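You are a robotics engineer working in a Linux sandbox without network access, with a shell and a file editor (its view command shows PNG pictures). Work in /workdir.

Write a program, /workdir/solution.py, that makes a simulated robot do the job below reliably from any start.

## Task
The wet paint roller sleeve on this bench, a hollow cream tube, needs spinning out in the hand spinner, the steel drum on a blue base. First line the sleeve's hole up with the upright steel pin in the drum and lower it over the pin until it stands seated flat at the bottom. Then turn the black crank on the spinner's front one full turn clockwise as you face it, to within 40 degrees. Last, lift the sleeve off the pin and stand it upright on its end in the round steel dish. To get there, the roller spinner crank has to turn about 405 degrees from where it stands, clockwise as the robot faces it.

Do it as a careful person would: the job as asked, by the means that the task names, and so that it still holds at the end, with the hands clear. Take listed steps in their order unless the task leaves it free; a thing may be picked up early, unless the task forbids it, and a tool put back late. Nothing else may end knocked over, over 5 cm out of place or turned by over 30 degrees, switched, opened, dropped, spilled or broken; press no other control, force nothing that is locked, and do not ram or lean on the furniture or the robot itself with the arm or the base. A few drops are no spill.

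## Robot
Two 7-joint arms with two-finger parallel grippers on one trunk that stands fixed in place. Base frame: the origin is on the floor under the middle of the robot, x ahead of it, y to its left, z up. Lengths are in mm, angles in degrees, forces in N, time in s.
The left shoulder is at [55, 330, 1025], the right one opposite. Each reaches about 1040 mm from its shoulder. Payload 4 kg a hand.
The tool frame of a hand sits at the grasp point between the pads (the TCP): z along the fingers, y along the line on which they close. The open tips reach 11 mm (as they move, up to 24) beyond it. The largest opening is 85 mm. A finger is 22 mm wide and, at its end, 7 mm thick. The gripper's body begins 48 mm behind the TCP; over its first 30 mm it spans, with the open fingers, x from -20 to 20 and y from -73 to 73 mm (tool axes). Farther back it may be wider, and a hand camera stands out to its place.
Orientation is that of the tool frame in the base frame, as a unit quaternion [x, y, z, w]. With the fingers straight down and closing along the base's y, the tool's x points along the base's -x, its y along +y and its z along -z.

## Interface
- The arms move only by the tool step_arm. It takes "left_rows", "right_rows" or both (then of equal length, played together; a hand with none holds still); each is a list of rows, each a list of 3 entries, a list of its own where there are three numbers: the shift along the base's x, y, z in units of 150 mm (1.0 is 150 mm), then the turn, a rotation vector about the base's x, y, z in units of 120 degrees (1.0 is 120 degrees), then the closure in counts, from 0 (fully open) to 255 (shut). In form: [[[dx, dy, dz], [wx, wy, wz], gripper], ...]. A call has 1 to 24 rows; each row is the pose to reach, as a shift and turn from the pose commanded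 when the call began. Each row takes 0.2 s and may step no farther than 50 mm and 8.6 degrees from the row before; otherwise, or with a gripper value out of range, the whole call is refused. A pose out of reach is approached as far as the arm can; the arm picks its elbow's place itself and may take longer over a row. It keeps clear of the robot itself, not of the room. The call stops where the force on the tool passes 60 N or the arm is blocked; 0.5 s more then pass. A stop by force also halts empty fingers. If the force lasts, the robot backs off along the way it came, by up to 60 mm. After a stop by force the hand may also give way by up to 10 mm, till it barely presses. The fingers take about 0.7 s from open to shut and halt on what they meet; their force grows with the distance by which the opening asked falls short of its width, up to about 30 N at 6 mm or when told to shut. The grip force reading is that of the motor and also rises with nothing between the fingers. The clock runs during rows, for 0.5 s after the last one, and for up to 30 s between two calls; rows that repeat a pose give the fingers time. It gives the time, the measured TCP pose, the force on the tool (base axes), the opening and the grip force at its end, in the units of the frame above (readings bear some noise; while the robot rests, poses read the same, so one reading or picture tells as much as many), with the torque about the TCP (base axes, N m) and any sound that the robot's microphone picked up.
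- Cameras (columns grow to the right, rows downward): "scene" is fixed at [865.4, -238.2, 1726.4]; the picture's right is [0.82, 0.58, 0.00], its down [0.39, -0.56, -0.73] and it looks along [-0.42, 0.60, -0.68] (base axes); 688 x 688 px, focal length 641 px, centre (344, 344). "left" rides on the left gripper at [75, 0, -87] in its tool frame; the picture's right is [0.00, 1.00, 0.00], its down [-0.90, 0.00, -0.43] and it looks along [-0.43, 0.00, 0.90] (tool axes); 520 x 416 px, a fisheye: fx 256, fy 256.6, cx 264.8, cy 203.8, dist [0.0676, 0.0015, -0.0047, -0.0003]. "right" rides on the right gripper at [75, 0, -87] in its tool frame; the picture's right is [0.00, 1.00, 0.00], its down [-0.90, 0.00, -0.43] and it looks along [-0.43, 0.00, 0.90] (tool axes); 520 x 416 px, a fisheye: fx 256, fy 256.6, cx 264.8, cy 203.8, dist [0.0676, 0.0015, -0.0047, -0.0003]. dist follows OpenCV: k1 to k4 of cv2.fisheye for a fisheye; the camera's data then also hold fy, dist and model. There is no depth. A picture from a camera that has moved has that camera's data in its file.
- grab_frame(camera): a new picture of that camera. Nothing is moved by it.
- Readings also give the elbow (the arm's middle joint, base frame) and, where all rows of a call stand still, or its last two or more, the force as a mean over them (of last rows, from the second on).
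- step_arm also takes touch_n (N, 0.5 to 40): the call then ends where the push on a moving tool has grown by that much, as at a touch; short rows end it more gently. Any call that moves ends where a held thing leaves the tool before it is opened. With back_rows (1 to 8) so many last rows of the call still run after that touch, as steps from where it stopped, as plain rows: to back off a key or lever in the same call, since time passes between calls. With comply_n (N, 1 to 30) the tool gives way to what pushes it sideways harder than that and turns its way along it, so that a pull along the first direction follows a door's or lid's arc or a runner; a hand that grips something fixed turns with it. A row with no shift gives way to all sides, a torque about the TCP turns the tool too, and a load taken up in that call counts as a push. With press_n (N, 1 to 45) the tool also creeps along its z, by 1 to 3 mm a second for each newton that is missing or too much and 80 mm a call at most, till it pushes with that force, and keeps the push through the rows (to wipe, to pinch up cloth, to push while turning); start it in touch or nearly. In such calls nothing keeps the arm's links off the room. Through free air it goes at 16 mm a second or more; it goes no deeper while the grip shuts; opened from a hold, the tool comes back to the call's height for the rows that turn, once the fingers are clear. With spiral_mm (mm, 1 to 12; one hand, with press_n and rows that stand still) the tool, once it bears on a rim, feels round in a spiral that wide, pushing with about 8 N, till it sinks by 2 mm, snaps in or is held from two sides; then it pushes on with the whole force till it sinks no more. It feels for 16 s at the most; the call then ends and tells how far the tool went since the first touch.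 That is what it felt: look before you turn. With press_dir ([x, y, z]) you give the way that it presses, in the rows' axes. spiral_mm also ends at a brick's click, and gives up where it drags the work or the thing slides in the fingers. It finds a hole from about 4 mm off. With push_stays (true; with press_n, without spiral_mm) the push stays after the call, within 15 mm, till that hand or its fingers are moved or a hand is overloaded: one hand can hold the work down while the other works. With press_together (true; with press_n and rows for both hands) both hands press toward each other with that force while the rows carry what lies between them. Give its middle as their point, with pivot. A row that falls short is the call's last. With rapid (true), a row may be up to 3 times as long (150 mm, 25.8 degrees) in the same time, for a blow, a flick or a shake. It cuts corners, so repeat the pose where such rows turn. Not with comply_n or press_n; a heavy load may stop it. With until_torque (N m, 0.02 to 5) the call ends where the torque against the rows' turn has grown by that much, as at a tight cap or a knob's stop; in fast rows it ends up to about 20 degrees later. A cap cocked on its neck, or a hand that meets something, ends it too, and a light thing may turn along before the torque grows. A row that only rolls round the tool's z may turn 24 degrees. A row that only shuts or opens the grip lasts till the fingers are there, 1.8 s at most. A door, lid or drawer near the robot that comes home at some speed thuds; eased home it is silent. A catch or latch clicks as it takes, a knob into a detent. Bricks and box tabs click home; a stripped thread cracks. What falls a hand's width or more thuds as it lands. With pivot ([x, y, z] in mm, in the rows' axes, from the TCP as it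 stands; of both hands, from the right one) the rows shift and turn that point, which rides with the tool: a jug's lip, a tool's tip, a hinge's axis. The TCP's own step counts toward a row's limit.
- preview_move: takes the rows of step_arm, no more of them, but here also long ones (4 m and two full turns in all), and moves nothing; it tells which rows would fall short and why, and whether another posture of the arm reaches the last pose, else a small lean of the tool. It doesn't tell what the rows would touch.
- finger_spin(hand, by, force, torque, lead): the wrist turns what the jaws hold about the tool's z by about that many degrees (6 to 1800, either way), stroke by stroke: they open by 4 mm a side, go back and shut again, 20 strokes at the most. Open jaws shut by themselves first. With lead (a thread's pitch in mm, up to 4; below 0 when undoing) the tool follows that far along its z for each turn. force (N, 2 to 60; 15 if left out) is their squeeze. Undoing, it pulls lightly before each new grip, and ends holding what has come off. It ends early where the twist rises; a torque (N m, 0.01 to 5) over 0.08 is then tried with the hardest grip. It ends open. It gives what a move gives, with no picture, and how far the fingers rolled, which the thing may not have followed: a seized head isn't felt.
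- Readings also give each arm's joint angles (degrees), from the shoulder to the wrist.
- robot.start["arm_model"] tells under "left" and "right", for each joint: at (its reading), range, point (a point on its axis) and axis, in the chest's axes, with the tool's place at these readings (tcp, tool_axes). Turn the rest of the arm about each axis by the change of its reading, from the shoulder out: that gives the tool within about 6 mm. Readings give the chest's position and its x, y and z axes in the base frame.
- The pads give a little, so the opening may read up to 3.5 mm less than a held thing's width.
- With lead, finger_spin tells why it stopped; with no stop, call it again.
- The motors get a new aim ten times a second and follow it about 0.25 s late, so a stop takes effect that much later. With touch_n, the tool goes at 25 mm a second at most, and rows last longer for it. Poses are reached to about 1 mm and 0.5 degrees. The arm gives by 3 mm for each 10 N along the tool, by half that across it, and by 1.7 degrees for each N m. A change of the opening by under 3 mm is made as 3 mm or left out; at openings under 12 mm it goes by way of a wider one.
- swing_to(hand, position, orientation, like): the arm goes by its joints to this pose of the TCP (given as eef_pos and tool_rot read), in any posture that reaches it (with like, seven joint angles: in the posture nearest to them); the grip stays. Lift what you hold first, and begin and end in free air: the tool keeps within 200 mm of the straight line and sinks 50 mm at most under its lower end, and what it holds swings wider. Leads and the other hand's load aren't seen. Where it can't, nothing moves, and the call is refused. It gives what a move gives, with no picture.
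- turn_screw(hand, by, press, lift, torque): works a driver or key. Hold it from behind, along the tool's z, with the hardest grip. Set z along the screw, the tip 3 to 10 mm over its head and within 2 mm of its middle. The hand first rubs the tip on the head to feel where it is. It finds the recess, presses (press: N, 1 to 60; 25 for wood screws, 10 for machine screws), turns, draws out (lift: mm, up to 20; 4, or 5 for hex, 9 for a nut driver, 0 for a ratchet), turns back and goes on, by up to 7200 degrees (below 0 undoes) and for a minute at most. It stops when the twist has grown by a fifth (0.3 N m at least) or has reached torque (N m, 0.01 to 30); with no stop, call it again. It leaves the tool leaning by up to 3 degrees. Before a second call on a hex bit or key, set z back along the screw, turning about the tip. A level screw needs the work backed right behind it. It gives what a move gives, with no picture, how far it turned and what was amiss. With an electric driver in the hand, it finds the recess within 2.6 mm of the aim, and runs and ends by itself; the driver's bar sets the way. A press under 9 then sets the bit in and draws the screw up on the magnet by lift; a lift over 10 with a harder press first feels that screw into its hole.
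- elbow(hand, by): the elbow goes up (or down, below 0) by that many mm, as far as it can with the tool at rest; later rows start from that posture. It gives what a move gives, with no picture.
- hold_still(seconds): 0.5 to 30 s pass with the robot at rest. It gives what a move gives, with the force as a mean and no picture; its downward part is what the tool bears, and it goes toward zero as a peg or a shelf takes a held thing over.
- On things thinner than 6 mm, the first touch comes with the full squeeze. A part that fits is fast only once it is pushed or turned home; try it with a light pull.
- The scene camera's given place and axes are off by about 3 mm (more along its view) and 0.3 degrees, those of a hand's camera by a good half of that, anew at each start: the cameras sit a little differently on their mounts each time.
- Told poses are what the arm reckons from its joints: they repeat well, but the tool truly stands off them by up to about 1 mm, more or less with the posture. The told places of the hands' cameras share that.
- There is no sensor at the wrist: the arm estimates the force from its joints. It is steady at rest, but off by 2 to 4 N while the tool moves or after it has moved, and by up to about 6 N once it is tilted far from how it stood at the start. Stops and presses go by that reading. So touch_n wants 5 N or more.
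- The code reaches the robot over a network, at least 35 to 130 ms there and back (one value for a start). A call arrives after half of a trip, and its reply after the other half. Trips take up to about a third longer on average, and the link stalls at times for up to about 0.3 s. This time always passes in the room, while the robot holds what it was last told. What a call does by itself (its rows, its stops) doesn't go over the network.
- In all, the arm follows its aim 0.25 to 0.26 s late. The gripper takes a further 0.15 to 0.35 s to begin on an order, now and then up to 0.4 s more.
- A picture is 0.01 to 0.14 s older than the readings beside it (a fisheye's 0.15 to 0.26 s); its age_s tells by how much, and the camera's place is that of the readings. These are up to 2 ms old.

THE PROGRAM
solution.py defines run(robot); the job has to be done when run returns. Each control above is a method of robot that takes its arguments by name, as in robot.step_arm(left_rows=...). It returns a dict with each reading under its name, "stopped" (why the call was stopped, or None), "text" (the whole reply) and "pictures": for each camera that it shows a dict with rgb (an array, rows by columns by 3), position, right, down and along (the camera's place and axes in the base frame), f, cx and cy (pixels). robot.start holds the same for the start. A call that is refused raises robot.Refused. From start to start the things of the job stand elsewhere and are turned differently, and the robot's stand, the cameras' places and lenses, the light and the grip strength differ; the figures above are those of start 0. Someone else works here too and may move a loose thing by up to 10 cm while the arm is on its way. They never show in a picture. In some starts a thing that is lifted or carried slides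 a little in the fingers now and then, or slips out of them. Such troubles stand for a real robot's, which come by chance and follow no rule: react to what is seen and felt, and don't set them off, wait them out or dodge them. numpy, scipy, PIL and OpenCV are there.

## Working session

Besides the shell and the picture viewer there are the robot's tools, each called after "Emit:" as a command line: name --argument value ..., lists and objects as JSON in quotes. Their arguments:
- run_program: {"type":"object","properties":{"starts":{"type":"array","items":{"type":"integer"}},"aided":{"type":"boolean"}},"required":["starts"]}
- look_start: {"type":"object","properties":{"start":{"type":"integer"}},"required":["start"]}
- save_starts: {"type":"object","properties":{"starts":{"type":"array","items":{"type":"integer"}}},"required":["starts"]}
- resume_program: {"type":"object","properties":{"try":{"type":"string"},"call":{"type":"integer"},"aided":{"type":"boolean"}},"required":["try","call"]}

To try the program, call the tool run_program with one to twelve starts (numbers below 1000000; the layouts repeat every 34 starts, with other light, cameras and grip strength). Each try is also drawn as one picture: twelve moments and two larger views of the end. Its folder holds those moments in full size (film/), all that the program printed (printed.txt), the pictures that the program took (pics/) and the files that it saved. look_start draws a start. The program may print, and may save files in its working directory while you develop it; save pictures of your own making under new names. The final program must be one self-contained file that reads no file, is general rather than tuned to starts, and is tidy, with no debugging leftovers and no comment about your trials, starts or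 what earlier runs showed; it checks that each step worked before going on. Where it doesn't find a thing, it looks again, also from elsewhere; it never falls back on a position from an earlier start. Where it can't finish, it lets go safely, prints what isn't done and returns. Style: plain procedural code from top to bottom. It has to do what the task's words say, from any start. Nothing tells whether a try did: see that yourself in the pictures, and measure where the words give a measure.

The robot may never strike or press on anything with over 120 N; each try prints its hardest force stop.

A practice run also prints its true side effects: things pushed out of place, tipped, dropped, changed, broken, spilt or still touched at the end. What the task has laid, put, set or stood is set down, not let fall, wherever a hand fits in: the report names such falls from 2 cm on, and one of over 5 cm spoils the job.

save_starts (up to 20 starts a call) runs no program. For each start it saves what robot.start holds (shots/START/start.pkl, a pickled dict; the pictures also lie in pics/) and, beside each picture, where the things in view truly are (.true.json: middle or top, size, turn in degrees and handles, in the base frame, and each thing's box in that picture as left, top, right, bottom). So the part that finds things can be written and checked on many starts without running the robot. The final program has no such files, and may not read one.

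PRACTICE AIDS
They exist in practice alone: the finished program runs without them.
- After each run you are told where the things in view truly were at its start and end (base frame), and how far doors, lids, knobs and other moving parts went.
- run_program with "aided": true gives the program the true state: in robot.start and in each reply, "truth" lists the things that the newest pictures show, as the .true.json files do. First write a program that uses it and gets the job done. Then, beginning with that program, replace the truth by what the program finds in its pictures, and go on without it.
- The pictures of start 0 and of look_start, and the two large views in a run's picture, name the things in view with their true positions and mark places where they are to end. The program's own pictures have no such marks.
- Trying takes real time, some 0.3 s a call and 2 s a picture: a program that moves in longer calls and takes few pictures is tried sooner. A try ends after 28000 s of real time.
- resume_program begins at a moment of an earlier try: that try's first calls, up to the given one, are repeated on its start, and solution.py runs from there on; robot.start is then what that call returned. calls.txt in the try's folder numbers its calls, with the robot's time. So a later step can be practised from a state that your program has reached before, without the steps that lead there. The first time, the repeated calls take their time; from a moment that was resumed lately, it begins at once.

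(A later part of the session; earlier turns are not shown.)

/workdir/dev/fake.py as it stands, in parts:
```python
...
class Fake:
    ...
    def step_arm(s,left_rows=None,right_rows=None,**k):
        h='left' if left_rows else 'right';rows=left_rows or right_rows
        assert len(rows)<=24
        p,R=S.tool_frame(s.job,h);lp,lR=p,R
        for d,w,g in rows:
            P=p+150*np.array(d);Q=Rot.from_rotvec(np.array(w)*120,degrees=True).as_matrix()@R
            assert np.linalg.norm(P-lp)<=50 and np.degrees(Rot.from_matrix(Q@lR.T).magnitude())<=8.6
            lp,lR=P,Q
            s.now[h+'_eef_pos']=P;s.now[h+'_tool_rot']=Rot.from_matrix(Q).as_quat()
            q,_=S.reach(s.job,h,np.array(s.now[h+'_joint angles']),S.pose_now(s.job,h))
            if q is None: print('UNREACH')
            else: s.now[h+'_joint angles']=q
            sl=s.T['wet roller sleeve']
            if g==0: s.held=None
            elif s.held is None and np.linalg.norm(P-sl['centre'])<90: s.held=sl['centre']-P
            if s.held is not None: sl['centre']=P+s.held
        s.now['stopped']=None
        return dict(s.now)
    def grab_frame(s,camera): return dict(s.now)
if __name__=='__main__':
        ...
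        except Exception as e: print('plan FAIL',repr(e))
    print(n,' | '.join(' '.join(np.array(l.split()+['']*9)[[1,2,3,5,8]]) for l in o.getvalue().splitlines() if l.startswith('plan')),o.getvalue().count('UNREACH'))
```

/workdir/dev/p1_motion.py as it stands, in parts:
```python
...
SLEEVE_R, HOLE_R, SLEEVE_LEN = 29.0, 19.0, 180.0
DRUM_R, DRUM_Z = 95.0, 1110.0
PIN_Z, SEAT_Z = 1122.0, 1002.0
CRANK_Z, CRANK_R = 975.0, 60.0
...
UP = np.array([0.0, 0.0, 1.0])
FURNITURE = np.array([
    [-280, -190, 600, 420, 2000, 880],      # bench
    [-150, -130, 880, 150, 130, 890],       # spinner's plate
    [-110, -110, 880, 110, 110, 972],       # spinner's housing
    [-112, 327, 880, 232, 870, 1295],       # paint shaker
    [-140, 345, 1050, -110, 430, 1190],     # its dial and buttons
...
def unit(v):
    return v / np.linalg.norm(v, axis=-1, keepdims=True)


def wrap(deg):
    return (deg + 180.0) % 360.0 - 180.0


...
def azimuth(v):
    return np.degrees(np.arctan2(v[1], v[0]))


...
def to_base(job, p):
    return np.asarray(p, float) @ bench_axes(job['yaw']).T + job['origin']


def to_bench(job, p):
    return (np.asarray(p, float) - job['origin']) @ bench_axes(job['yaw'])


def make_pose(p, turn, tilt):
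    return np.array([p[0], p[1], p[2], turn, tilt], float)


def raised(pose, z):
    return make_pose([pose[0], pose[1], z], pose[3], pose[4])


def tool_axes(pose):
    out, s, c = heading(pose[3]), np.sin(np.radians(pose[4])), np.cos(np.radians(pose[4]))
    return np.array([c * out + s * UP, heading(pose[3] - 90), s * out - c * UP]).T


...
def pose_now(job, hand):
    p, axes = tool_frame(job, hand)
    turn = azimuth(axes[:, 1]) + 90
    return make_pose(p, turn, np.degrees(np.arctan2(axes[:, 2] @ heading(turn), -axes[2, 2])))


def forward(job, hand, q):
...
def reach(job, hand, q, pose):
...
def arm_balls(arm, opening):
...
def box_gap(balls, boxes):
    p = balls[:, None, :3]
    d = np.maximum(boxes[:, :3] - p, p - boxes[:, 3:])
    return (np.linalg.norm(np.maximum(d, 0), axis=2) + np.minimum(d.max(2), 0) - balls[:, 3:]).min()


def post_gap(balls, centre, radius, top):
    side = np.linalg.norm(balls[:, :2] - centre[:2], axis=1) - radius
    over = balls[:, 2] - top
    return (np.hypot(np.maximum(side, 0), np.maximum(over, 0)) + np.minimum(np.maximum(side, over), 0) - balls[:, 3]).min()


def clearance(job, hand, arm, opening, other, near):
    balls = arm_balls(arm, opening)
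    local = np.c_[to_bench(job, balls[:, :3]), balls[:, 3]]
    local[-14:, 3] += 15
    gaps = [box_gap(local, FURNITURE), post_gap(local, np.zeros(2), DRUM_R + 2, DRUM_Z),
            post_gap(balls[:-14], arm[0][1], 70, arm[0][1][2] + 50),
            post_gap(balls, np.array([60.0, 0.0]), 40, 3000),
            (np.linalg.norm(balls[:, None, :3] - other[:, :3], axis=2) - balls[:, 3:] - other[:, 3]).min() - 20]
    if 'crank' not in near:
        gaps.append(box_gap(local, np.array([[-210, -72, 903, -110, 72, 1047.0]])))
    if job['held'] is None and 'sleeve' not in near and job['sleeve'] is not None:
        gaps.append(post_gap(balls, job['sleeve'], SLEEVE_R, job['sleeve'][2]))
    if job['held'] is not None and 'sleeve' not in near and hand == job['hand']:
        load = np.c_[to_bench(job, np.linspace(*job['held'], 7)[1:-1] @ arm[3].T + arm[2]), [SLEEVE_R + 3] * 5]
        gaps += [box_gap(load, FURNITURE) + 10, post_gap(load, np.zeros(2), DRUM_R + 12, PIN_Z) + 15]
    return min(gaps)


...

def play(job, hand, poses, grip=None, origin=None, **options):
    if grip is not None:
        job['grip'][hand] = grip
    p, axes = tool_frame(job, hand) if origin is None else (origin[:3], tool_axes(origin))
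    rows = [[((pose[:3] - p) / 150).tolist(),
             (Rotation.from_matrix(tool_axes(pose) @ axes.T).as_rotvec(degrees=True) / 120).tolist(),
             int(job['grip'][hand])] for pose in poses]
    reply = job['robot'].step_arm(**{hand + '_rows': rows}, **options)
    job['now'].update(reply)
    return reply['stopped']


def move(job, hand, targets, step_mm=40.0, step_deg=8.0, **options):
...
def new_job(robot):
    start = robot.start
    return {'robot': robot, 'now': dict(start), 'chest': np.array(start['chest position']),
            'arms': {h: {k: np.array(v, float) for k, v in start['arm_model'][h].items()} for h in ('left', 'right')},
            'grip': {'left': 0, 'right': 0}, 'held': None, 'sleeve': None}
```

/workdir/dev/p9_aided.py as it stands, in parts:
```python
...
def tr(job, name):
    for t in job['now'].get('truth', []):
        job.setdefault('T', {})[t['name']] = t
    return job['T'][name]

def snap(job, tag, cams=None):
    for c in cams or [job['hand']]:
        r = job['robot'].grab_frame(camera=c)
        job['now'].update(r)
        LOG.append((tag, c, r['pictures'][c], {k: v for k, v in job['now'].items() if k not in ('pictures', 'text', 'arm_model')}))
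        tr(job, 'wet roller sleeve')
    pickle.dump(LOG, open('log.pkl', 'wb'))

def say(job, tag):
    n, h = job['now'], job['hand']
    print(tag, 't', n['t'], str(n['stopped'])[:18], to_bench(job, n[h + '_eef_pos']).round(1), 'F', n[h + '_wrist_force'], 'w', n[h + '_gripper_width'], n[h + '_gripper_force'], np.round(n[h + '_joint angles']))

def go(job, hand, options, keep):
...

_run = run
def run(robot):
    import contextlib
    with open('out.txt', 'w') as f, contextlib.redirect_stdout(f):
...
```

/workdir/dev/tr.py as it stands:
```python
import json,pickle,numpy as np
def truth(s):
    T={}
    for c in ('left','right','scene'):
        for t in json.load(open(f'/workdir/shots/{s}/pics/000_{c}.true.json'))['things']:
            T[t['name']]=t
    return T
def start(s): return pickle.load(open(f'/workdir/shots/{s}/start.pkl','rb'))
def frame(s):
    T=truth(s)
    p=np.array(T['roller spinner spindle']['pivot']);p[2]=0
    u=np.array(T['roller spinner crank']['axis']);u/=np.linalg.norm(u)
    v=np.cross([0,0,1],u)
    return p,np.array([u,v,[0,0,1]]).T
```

```bash
cd /workdir/dev && python3 - <<'E'
s=open('p1_motion.py').read()
s=s.replace("PIN_Z, SEAT_Z = 1122.0","PIN_Z, SEAT_Z = 1127.0")
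a=s.index("def clearance("); b=s.index("def play(")
s=s[:a]+'''def joints(job, hand):
    return np.array(job['now'][hand + '_joint angles'], float)


def other_arm(job, hand):
    other = 'left' if hand == 'right' else 'right'
    return arm_balls(forward(job, other, joints(job, other)), 85)


def clearance(job, arm, opening, other, near):
    balls = arm_balls(arm, opening)
    local = np.c_[to_bench(job, balls[:, :3]), balls[:, 3]]
    local[-14:, 3] += 10
    gaps = [box_gap(local, FURNITURE), post_gap(local, np.zeros(2), DRUM_R + 2, DRUM_Z),
            post_gap(balls[:-14], arm[0][1], 70, arm[0][1][2] + 50),
            post_gap(balls, np.array([60.0, 0.0]), 50, 3000),
            (np.linalg.norm(balls[:, None, :3] - other[:, :3], axis=2) - balls[:, 3:] - other[:, 3]).min() - 30]
    if 'crank' not in near:
        gaps.append(box_gap(local, np.array([[-210, -72, 903, -110, 72, 1047.0]])))
    if 'sleeve' not in near and job['held'] is not None:
        load = np.c_[to_bench(job, np.linspace(*job['held'], 9)[1:-1] @ arm[3].T + arm[2]), [SLEEVE_R + 3] * 7]
        gaps += [box_gap(load, FURNITURE) + 12, post_gap(load, np.zeros(2), DRUM_R + 12, PIN_Z) + 18]
    elif 'sleeve' not in near and job['sleeve'] is not None:
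        gaps.append(post_gap(balls, job['sleeve'], SLEEVE_R, job['sleeve'][2]))
    return min(gaps)


def crowding(gap):
    return max(0, 35 - gap) ** 2 / 150 + max(0, 8 - gap) * 3


def strain(job, hand, q):
    limits = job['arms'][hand]['range']
    slack = min((q - limits[:, 0] - [0, 0, 0, 12, 0, 0, 0]).min(), (limits[:, 1] - q).min())
    return max(0, 15 - slack) ** 2 / 100


def between(a, b, step_mm, step_deg):
    turn = np.hypot(b[3] - a[3], b[4] - a[4])
    n = int(np.ceil(max(np.linalg.norm(b[:3] - a[:3]) / step_mm, turn / step_deg, 1)))
    return np.linspace(a, b, n + 1)[1:]


def rehearse(job, hand, q, last, legs, other, bound):
    cost, least = 0.0, np.inf
    for pose, opening, near in legs:
        worst = 0.0
        for step in between(last, pose, 35, 12):
            q_next, arm = reach(job, hand, q, step)
            if q_next is None:
                return np.inf, -np.inf
            gap = clearance(job, arm, opening, other, near)
            cost += np.abs(q_next - q).max() / 150
            worst = max(worst, crowding(gap) + strain(job, hand, q_next))
            q, least = q_next, min(least, gap)
            if cost + worst > bound:
                return np.inf, -np.inf
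        cost, last = cost + worst, pose
    return cost, least


def zyz(rot):
    first = np.degrees([np.arctan2(rot[1, 2], rot[0, 2]), np.arccos(np.clip(rot[2, 2], -1, 1)),
                        np.arctan2(rot[2, 1], -rot[2, 0])])
    return first, wrap(first * [1, -1, 1] + [180, 0, 180])


def postures(job, hand, pose, swivel):
    points, axes, tcp, rot = forward(job, hand, np.zeros(7))
    upper, fore, last = np.diff([points[1, 2], points[3, 2], points[5, 2], tcp[2]])
    want = tool_axes(pose)
    span = pose[:3] - last * want[:, 2] - points[1]
    far = np.linalg.norm(span)
    if not upper - fore < far < upper + fore:
        return []
    side = unit(np.cross(UP, span))
    hinge = np.cos(np.radians(swivel)) * side + np.sin(np.radians(swivel)) * np.cross(span / far, side)
    rise = np.arccos((upper ** 2 + far ** 2 - fore ** 2) / (2 * upper * far))
    bend = np.arccos((far ** 2 - upper ** 2 - fore ** 2) / (2 * upper * fore))
    along = cv2.Rodrigues(-rise * hinge)[0] @ span / far
    frame = np.array([np.cross(hinge, along), hinge, along]).T
    shoulder = min(zyz(frame), key=lambda a: abs(a[2]) + 0.5 * abs(a[0]))
    limits = job['arms'][hand]['range']
    found = []
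    for wrist in zyz((cv2.Rodrigues(bend * hinge)[0] @ frame).T @ want @ rot.T):
        q = np.r_[shoulder, np.degrees(bend), wrist] * np.sign(axes.sum(1))
        if (q > limits[:, 0]).all() and (q < limits[:, 1]).all():
            found.append(reach(job, hand, q, pose))
    return [(q, arm) for q, arm in found if q is not None]


def swing_cost(job, hand, stops, opening, other, bound):
    cost, worst, least = 0.0, 0.0, np.inf
    for a, b in zip(stops, stops[1:]):
        cost += 0.3 + np.abs(b - a).max() / 150
        ends = np.array([forward(job, hand, q)[2] for q in (a, b)])
        for share in np.linspace(0, 1, int(np.abs((b - a) * [1, 1, 1, 1, 0.5, 0.5, 0.2]).max() / 2.5) + 3)[1:]:
            arm = forward(job, hand, a + (b - a) * share)
            gap = clearance(job, arm, opening, other, ())
            worst, least = max(worst, crowding(gap - 80 * share * (1 - share))), min(least, gap)
            stray = np.linalg.norm(arm[2] - ends[0] - share * (ends[1] - ends[0]))
            if cost + worst > bound or stray > 170 or arm[2][2] < ends[:, 2].min() - 35:
                return np.inf, -np.inf
    return cost + worst, least


def plan_swing(job, hand, options):
    other, q_now = other_arm(job, hand), joints(job, hand)
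    firsts = []
    for extra, legs in options:
        for swivel in (0, -20, 20, -40, 40, -60, 60):
            for q, arm in postures(job, hand, legs[0][0], swivel):
                gap = clearance(job, arm, legs[0][1], other, legs[0][2])
                cost = extra + (swivel / 50) ** 2 + crowding(gap) + strain(job, hand, q) + np.abs(q - q_now).max() / 150
                firsts.append((cost, gap, q, legs))
    goals, bound = [], 80.0
    for cost, gap, q, legs in sorted(firsts, key=lambda f: f[0]):
        if cost < bound:
            more, least = rehearse(job, hand, q, legs[0][0], legs[1:], other, bound - cost)
            if min(gap, least) > 0:
                goals.append((cost + more, q, legs, min(gap, least)))
                bound = min(bound, cost + more + 2)
    goals = sorted(goals, key=lambda g: g[0])[:8]
    rng = np.random.default_rng(0)
    best, best_cost, best_gap = None, 200.0, -np.inf
    for trial in range(400 if goals else 0):
        if trial >= len(goals) and (best_gap > 24 or (best_gap > 8 and trial > 100)):
            break
        cost, q, legs, dbg = goals[trial % len(goals)]
        stops = [q_now, q]
        if trial >= len(goals):
            via = q_now + (q - q_now) * np.clip(rng.uniform() + rng.normal(0, 0.2, 7), 0, 1) + rng.normal([0, -10, 0, 0, 0, 0, 0], 12)
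            stops.insert(1, np.clip(via, *(job['arms'][hand]['range'] + [8, -8]).T))
        more, least = swing_cost(job, hand, stops, legs[0][1], other, best_cost - cost)
        if least > 0:
            best, best_cost, best_gap = (stops[1:], [leg[0] for leg in legs]), cost + more, least
            job['dbg'] = (round(best_cost, 1), round(dbg), round(least), len(stops) - 1)
    return best


def plan_carry(job, hand, options):
    other, here = other_arm(job, hand), pose_now(job, hand)
    rng = np.random.default_rng(0)
    routes = []
    for extra, legs in options:
        turn = wrap(legs[0][0][3] - here[3])
        for way in [turn] + ([turn - 360 * np.sign(turn)] if abs(turn) > 90 else []):
            shift = np.array([0, 0, 0, here[3] + way - legs[0][0][3], 0])
            routes.append((extra, [(pose + shift, opening, near) for pose, opening, near in legs]))
    routes.sort(key=lambda route: route[0] + abs(route[1][0][0][3] - here[3]) / 100)
    best, best_cost, best_gap = None, 80.0, -np.inf
    for trial in range(2 * len(routes) + 400):
        if trial >= 2 * len(routes) and (best_gap > 15 or (best_gap > 4 and trial > 2 * len(routes) + 60)):
            break
        extra, legs = routes[trial % len(routes)]
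        goal = legs[0][0]
        if trial >= 2 * len(routes):
            via = here + (goal - here) * rng.uniform(0, 1, 3)[[0, 0, 0, 1, 2]] + rng.normal(0, [50, 50, 0, 15, 0])
            via[2] += rng.uniform(0, 1) ** 0.4 * (max(here[2], goal[2]) + 30 - via[2])
            legs = [(via,) + legs[0][1:]] + legs
        elif trial < len(routes):
            via = raised(here if here[2] < goal[2] else goal, max(here[2], goal[2]))
            legs = [(via,) + legs[0][1:]] + legs
        cost, least = rehearse(job, hand, joints(job, hand), here, legs, other, best_cost - extra)
        if least > 0:
            best, best_cost, best_gap = [leg[0] for leg in legs], cost + extra, least
            job['dbg'] = (round(best_cost, 1), round(least), trial)
    return best


def swing(job, hand, stops, goal):
    for q in stops:
        p, axes = (goal[:3], tool_axes(goal)) if q is stops[-1] else forward(job, hand, q)[2:]
        job['now'].update(job['robot'].swing_to(hand=hand, position=p.tolist(), like=q.tolist(),
                                                orientation=Rotation.from_matrix(axes).as_quat().tolist()))


'''+s[b:]
open('p1_motion.py','w').write(s)

s=open('p9_aided.py').read()
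a=s.index("def go("); b=s.index("\n\n_run = run")
s=s[:a]+'''def go(job, hand, options):
    t = time.process_time()
    stops, poses = plan_swing(job, hand, options)
    print('plan', job['dbg'], 'az %d/%d cpu %.1f' % (wrap(poses[0][3] - job['yaw']), poses[0][4], time.process_time() - t), '; pred', stops[-1].round())
    swing(job, hand, stops, poses[0])
    return poses[0]

def carry(job, hand, options, keep):
    t = time.process_time()
    poses = plan_carry(job, hand, options)
    print('plan', job['dbg'], 'az %d cpu %.1f' % (wrap(poses[-1][3] - job['yaw']), time.process_time() - t))
    move(job, hand, poses[:len(poses) - keep], 30, 6, short=False)
    return poses[-1]

def run(robot):
    np.set_printoptions(suppress=True)
    job = new_job(robot)
    job['origin'] = np.array(tr(job, 'roller spinner spindle')['pivot']) * [1, 1, 0]
    job['yaw'] = yaw = azimuth(tr(job, 'roller spinner crank')['axis'])
    hand = job['hand'] = 'left' if job['origin'][1] > 0 else 'right'
    idle = 'left' if hand == 'right' else 'right'
    side = 1 if idle == 'left' else -1
    here = pose_now(job, idle)
    if here[1] * side < 250:
        move(job, idle, [make_pose([330, here[1] + 60 * side, 1212], 180, 0), make_pose([290, 250 * side, 1212], 180, 0)])
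    AZ = range(-60, 121, 15)
    pin = job['origin']
    C = lambda: np.array(tr(job, 'wet roller sleeve')['centre'])
    Z = lambda: 'dz %.0f tilt %s' % (C()[2] + 68 - job['now'][hand + '_eef_pos'][2], tr(job, 'wet roller sleeve')['tilt'])
    def pick(lift):
        for k in range(6):
            if tr(job, 'wet roller sleeve')['tilt'] > 10:
                snap(job, 'lying', [hand, 'scene']); return None
            top = job['sleeve'] = C() + 90 * UP
            job['held'] = None
            pose = go(job, hand, [(abs(t - 41) / 5, [(make_pose(top + 60 * UP, yaw + a, t), 75, ()), (make_pose(top - 22 * UP, yaw + a, t), 75, ('sleeve',)), (make_pose(top + lift * UP, yaw + a, t), 50, ('sleeve',))]) for a in AZ for t in (41, 35, 48)])
            say(job, 'hover'); snap(job, 'hover', [hand, 'scene'])
            if np.linalg.norm(C() + 90 * UP - top) > 3:
                print('MOVED', to_bench(job, top), to_bench(job, C())); continue
            move(job, hand, [raised(pose, top[2] - 22)], 20); snap(job, 'down')
            if np.linalg.norm(C() + 90 * UP - top) > 3:
                print('MOVED LATE', to_bench(job, top), to_bench(job, C())); move(job, hand, [pose]); continue
            play(job, hand, [raised(pose, top[2] - 22)] * 2, 119); say(job, 'shut')
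            job['held'] = np.array([22 * UP, -158 * UP]) @ tool_axes(pose)
            move(job, hand, [raised(pose, top[2] + lift)], 20); say(job, 'lift ' + Z()); snap(job, 'lift')
            if C()[2] + 68 - job['now'][hand + '_eef_pos'][2] > -25:
                return pose
            play(job, hand, [pose_now(job, hand)], 30); move(job, hand, [pose])
    play(job, hand, [pose_now(job, hand)], 30)
    pose = go(job, hand, [(abs(a - 30) / 30, [(make_pose(pin + 1230 * UP, yaw + a, 41), 75, ())]) for a in AZ])
    say(job, 'pinlook'); snap(job, 'pinlook', [hand, 'scene'])
    pose = pick(60)
    if pose is None: return
    pose = carry(job, hand, [(0, [(make_pose(pin + 1305 * UP, yaw + a, pose[4]), 50, ()), (make_pose(pin + 1160 * UP, yaw + a, pose[4]), 75, ('sleeve',))]) for a in AZ], 1)
    say(job, 'overpin ' + Z()); snap(job, 'overpin', [hand, 'scene'])
    move(job, hand, [raised(pose, 1150)], 10, touch_n=8); say(job, 'seat ' + Z()); snap(job, 'seat')
    if abs(C()[2] - 1092) > 5: return
    play(job, hand, [pose_now(job, hand)], 30)
    job['held'] = None; job['sleeve'] = pin + 1182 * UP
    move(job, hand, [raised(pose, 1242)], 30); snap(job, 'seated')
    handle = lambda a, dz=0: to_base(job, [-188, -60 * np.cos(np.radians(a)), 975 - 60 * np.sin(np.radians(a)) + np.interp((a + 5) % 360, [0, 73, 180, 253], [11, -3, -3, 11]) + dz])
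    pose = go(job, hand, [(0, [(make_pose(handle(-45, 80), yaw + f, t), 75, ())] + [(make_pose(handle(a), yaw + f, t), 22, ('crank',)) for a in range(-45, 316, 30)]) for f, t in ((0, 41), (0, 30), (0, 20), (0, 12), (180, 0), (180, -15))])
    say(job, 'crankhover'); snap(job, 'crankhover', [hand, 'scene'])
    P = lambda a, dz=0: make_pose(handle(a, dz), pose[3], pose[4])
    move(job, hand, [P(-45)], 20)
    play(job, hand, [P(-45)] * 2, 201); say(job, 'crankshut')
    a = -45
    while a < 350:
        b = min(a + 135, 355)
        st = play(job, hand, [P(x) for x in np.linspace(a, b, 16)[1:]], origin=P(a)); a = b
        say(job, 'crank %d true %s' % (a, tr(job, 'roller spinner crank')['now']))
        if st: break
    play(job, hand, [pose_now(job, hand)], 30)
    move(job, hand, [raised(P(a), 1100)], 20); snap(job, 'cranked', [hand, 'scene'])
    pose = pick(125)
    if pose is None: return
    for k in range(3):
        dish = np.array(tr(job, 'steel parts dish')['centre']) * [1, 1, 0]
        pose = carry(job, hand, [(0, [(make_pose(dish + 1120 * UP, yaw + a, pose[4]), 50, ()), (make_pose(dish + 1050 * UP, yaw + a, pose[4]), 75, ('sleeve',))]) for a in range(-120, 151, 15)], 1)
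        say(job, 'overdish ' + Z()); snap(job, 'overdish', [hand, 'scene'])
        if np.linalg.norm(np.array(tr(job, 'steel parts dish')['centre']) * [1, 1, 0] - dish) < 3: break
        print('MOVED DISH')
    move(job, hand, [raised(pose, 1035)], 10, touch_n=7); say(job, 'set ' + Z())
    play(job, hand, [pose_now(job, hand)], 30)
    move(job, hand, [raised(pose, 1190)], 20); snap(job, 'end', [hand, 'scene'])
'''+s[b:]
s=s.replace("str(n['stopped'])[:18]","str(n['stopped'])[:60]")
open('p9_aided.py','w').write(s)
s=open('fake.py').read()
s=s.replace("    def grab_frame","""    def swing_to(s,hand,position,orientation,like):
        s.now[hand+'_eef_pos']=np.array(position);s.now[hand+'_tool_rot']=orientation;s.now[hand+'_joint angles']=like
        return dict(s.now)
    def grab_frame""").replace("if g==0:","if g<60:").replace("S.run(","S._run(")
s=s.replace("' '.join(np.array(l.split()+['']*9)[[1,2,3,5,8]])","l[5:].split(';')[0].replace('np.float64','').replace('(','').replace(')','').replace(',','').replace(' cpu ',' t')")
open('fake.py','w').write(s)
E
cat p1_motion.py p9_aided.py > ../solution.py; python3 fake.py 0 1 2 7 11 12 13 14 15 17 18 20 21 22 31 33
```

```text
0 2.9 71 56 2 az 15/41 t0.2  | 1.1 43 43 1 az 15/41 t0.4  | 6.9 25 33 az -30 t0.2 0
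1 2.7 104 72 1 az 30/41 t0.1  | 1.2 31 31 1 az 60/41 t0.8  | 0.9 28 1 az 45 t0.2 0
2 3.4 96 89 1 az 30/41 t0.1  | 1.0 37 39 1 az 60/41 t0.7  | 0.8 29 5 az 15 t0.3 0
7 2.6 104 79 1 az 30/41 t0.1  | 1.1 45 45 1 az 15/41 t1.1  | 2.0 23 4 az 45 t0.3 0
11 1.7 104 104 1 az 30/41 t0.1  | 3.0 28 31 1 az 60/48 t0.3  | 1.3 25 35 az 15 t0.1 0
12 3.9 71 61 1 az 15/41 t0.1  | 9.7 12 31 1 az -15/41 t0.7  | 0.8 29 3 az -45 t0.2 0
13 2.7 105 93 1 az 30/41 t0.1  | 8.4 19 22 2 az 90/48 t1.6  | 1.0 26 39 az 45 t0.2 0
14 4.1 104 28 1 az 30/41 t0.1  | 1.2 36 36 1 az 90/41 t0.6  | 2.1 26 39 az 45 t0.2 0
15 0.9 104 91 1 az 30/41 t0.1  | 7.9 20 36 2 az -30/35 t1.0  | 1.1 28 1 az -45 t0.2 0
17 4.2 72 35 2 az 15/41 t0.2  | 2.6 32 32 1 az 75/41 t0.4  | 1.3 28 40 az 0 t0.1 0
18 1.8 104 99 1 az 30/41 t0.1  | 18.6 10 10 1 az 75/48 t1.2  | 2.8 19 43 az -15 t0.2 0
20 2.9 104 99 1 az 30/41 t0.1  | 2.5 41 46 1 az 15/48 t0.2  | 3.9 14 28 az 15 t0.4 0
21 3.4 90 90 1 az 30/41 t0.1  | 10.8 9 40 2 az -60/35 t0.6  | 2.8 22 43 az 15 t0.2 0
22 3.3 104 71 1 az 30/41 t0.1  | 1.7 27 45 1 az 90/41 t0.9  | 3.5 16 39 az 45 t0.2 0
31 3.3 104 104 1 az 30/41 t0.1  | 4.9 27 45 2 az -60/35 t0.6  | 17.5 5 79 az -15 t0.3 0
33 3.0 104 104 1 az 30/41 t0.1  | 7.6 19 19 2 az -30/41 t1.4  | 2.8 18 68 az -30 t0.3 0
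```

```bash
cd /workdir/dev && sed -i "s/if s.held is not None: sl\['centre'\]=P+s.held/if s.held is not None: sl['centre']=P+s.held+[0,0,10*('touch_n' in k)]/" fake.py && python3 fake.py 0 1 7 12 14 21 22 29 31| cut -d'|' -f1,4- | sed -E 's/^([0-9]+)[^|]*/\1/'
```

```text
0| 9.5 12 45 2 az 0/41 t0.6  | 1.6 34 45 2 az 0/41 t1.0  | 1.0 29 4 az 30 t0.2 0
1| 16.0 10 44 2 az -180/-15 t0.6  | 2.0 34 41 2 az 75/41 t1.3  | 2.0 29 6 az 30 t0.3 0
7| 20.9 10 30 1 az -180/0 t0.6  | 2.5 34 39 1 az 15/41 t1.3  | 0.7 31 8 az 75 t0.2 0
12| 9.7 12 45 2 az 0/41 t0.6  | 1.6 34 45 2 az 0/41 t0.9  | 0.8 30 0 az 0 t0.2 0
14| 18.9 9 32 1 az -180/-15 t0.6  | 4.2 34 34 2 az -45/41 t1.3  | 1.2 31 11 az 45 t0.2 0
21| 9.1 12 45 2 az 0/41 t0.5  | 1.5 34 45 2 az 15/41 t0.9  | 0.6 30 4 az 45 t0.1 0
22| 21.5 9 30 1 az -180/0 t0.6  | 2.7 34 37 1 az 15/41 t1.3  | 0.6 31 6 az 60 t0.2 0
29| 17.1 9 44 2 az -180/-15 t0.8  | 4.2 34 34 2 az -45/41 t1.3  | 0.7 31 4 az -15 t0.2 0
31| 11.1 12 36 2 az 0/41 t0.7  | 1.6 34 45 2 az 0/41 t1.0  | 0.8 29 4 az 30 t0.2 0
```

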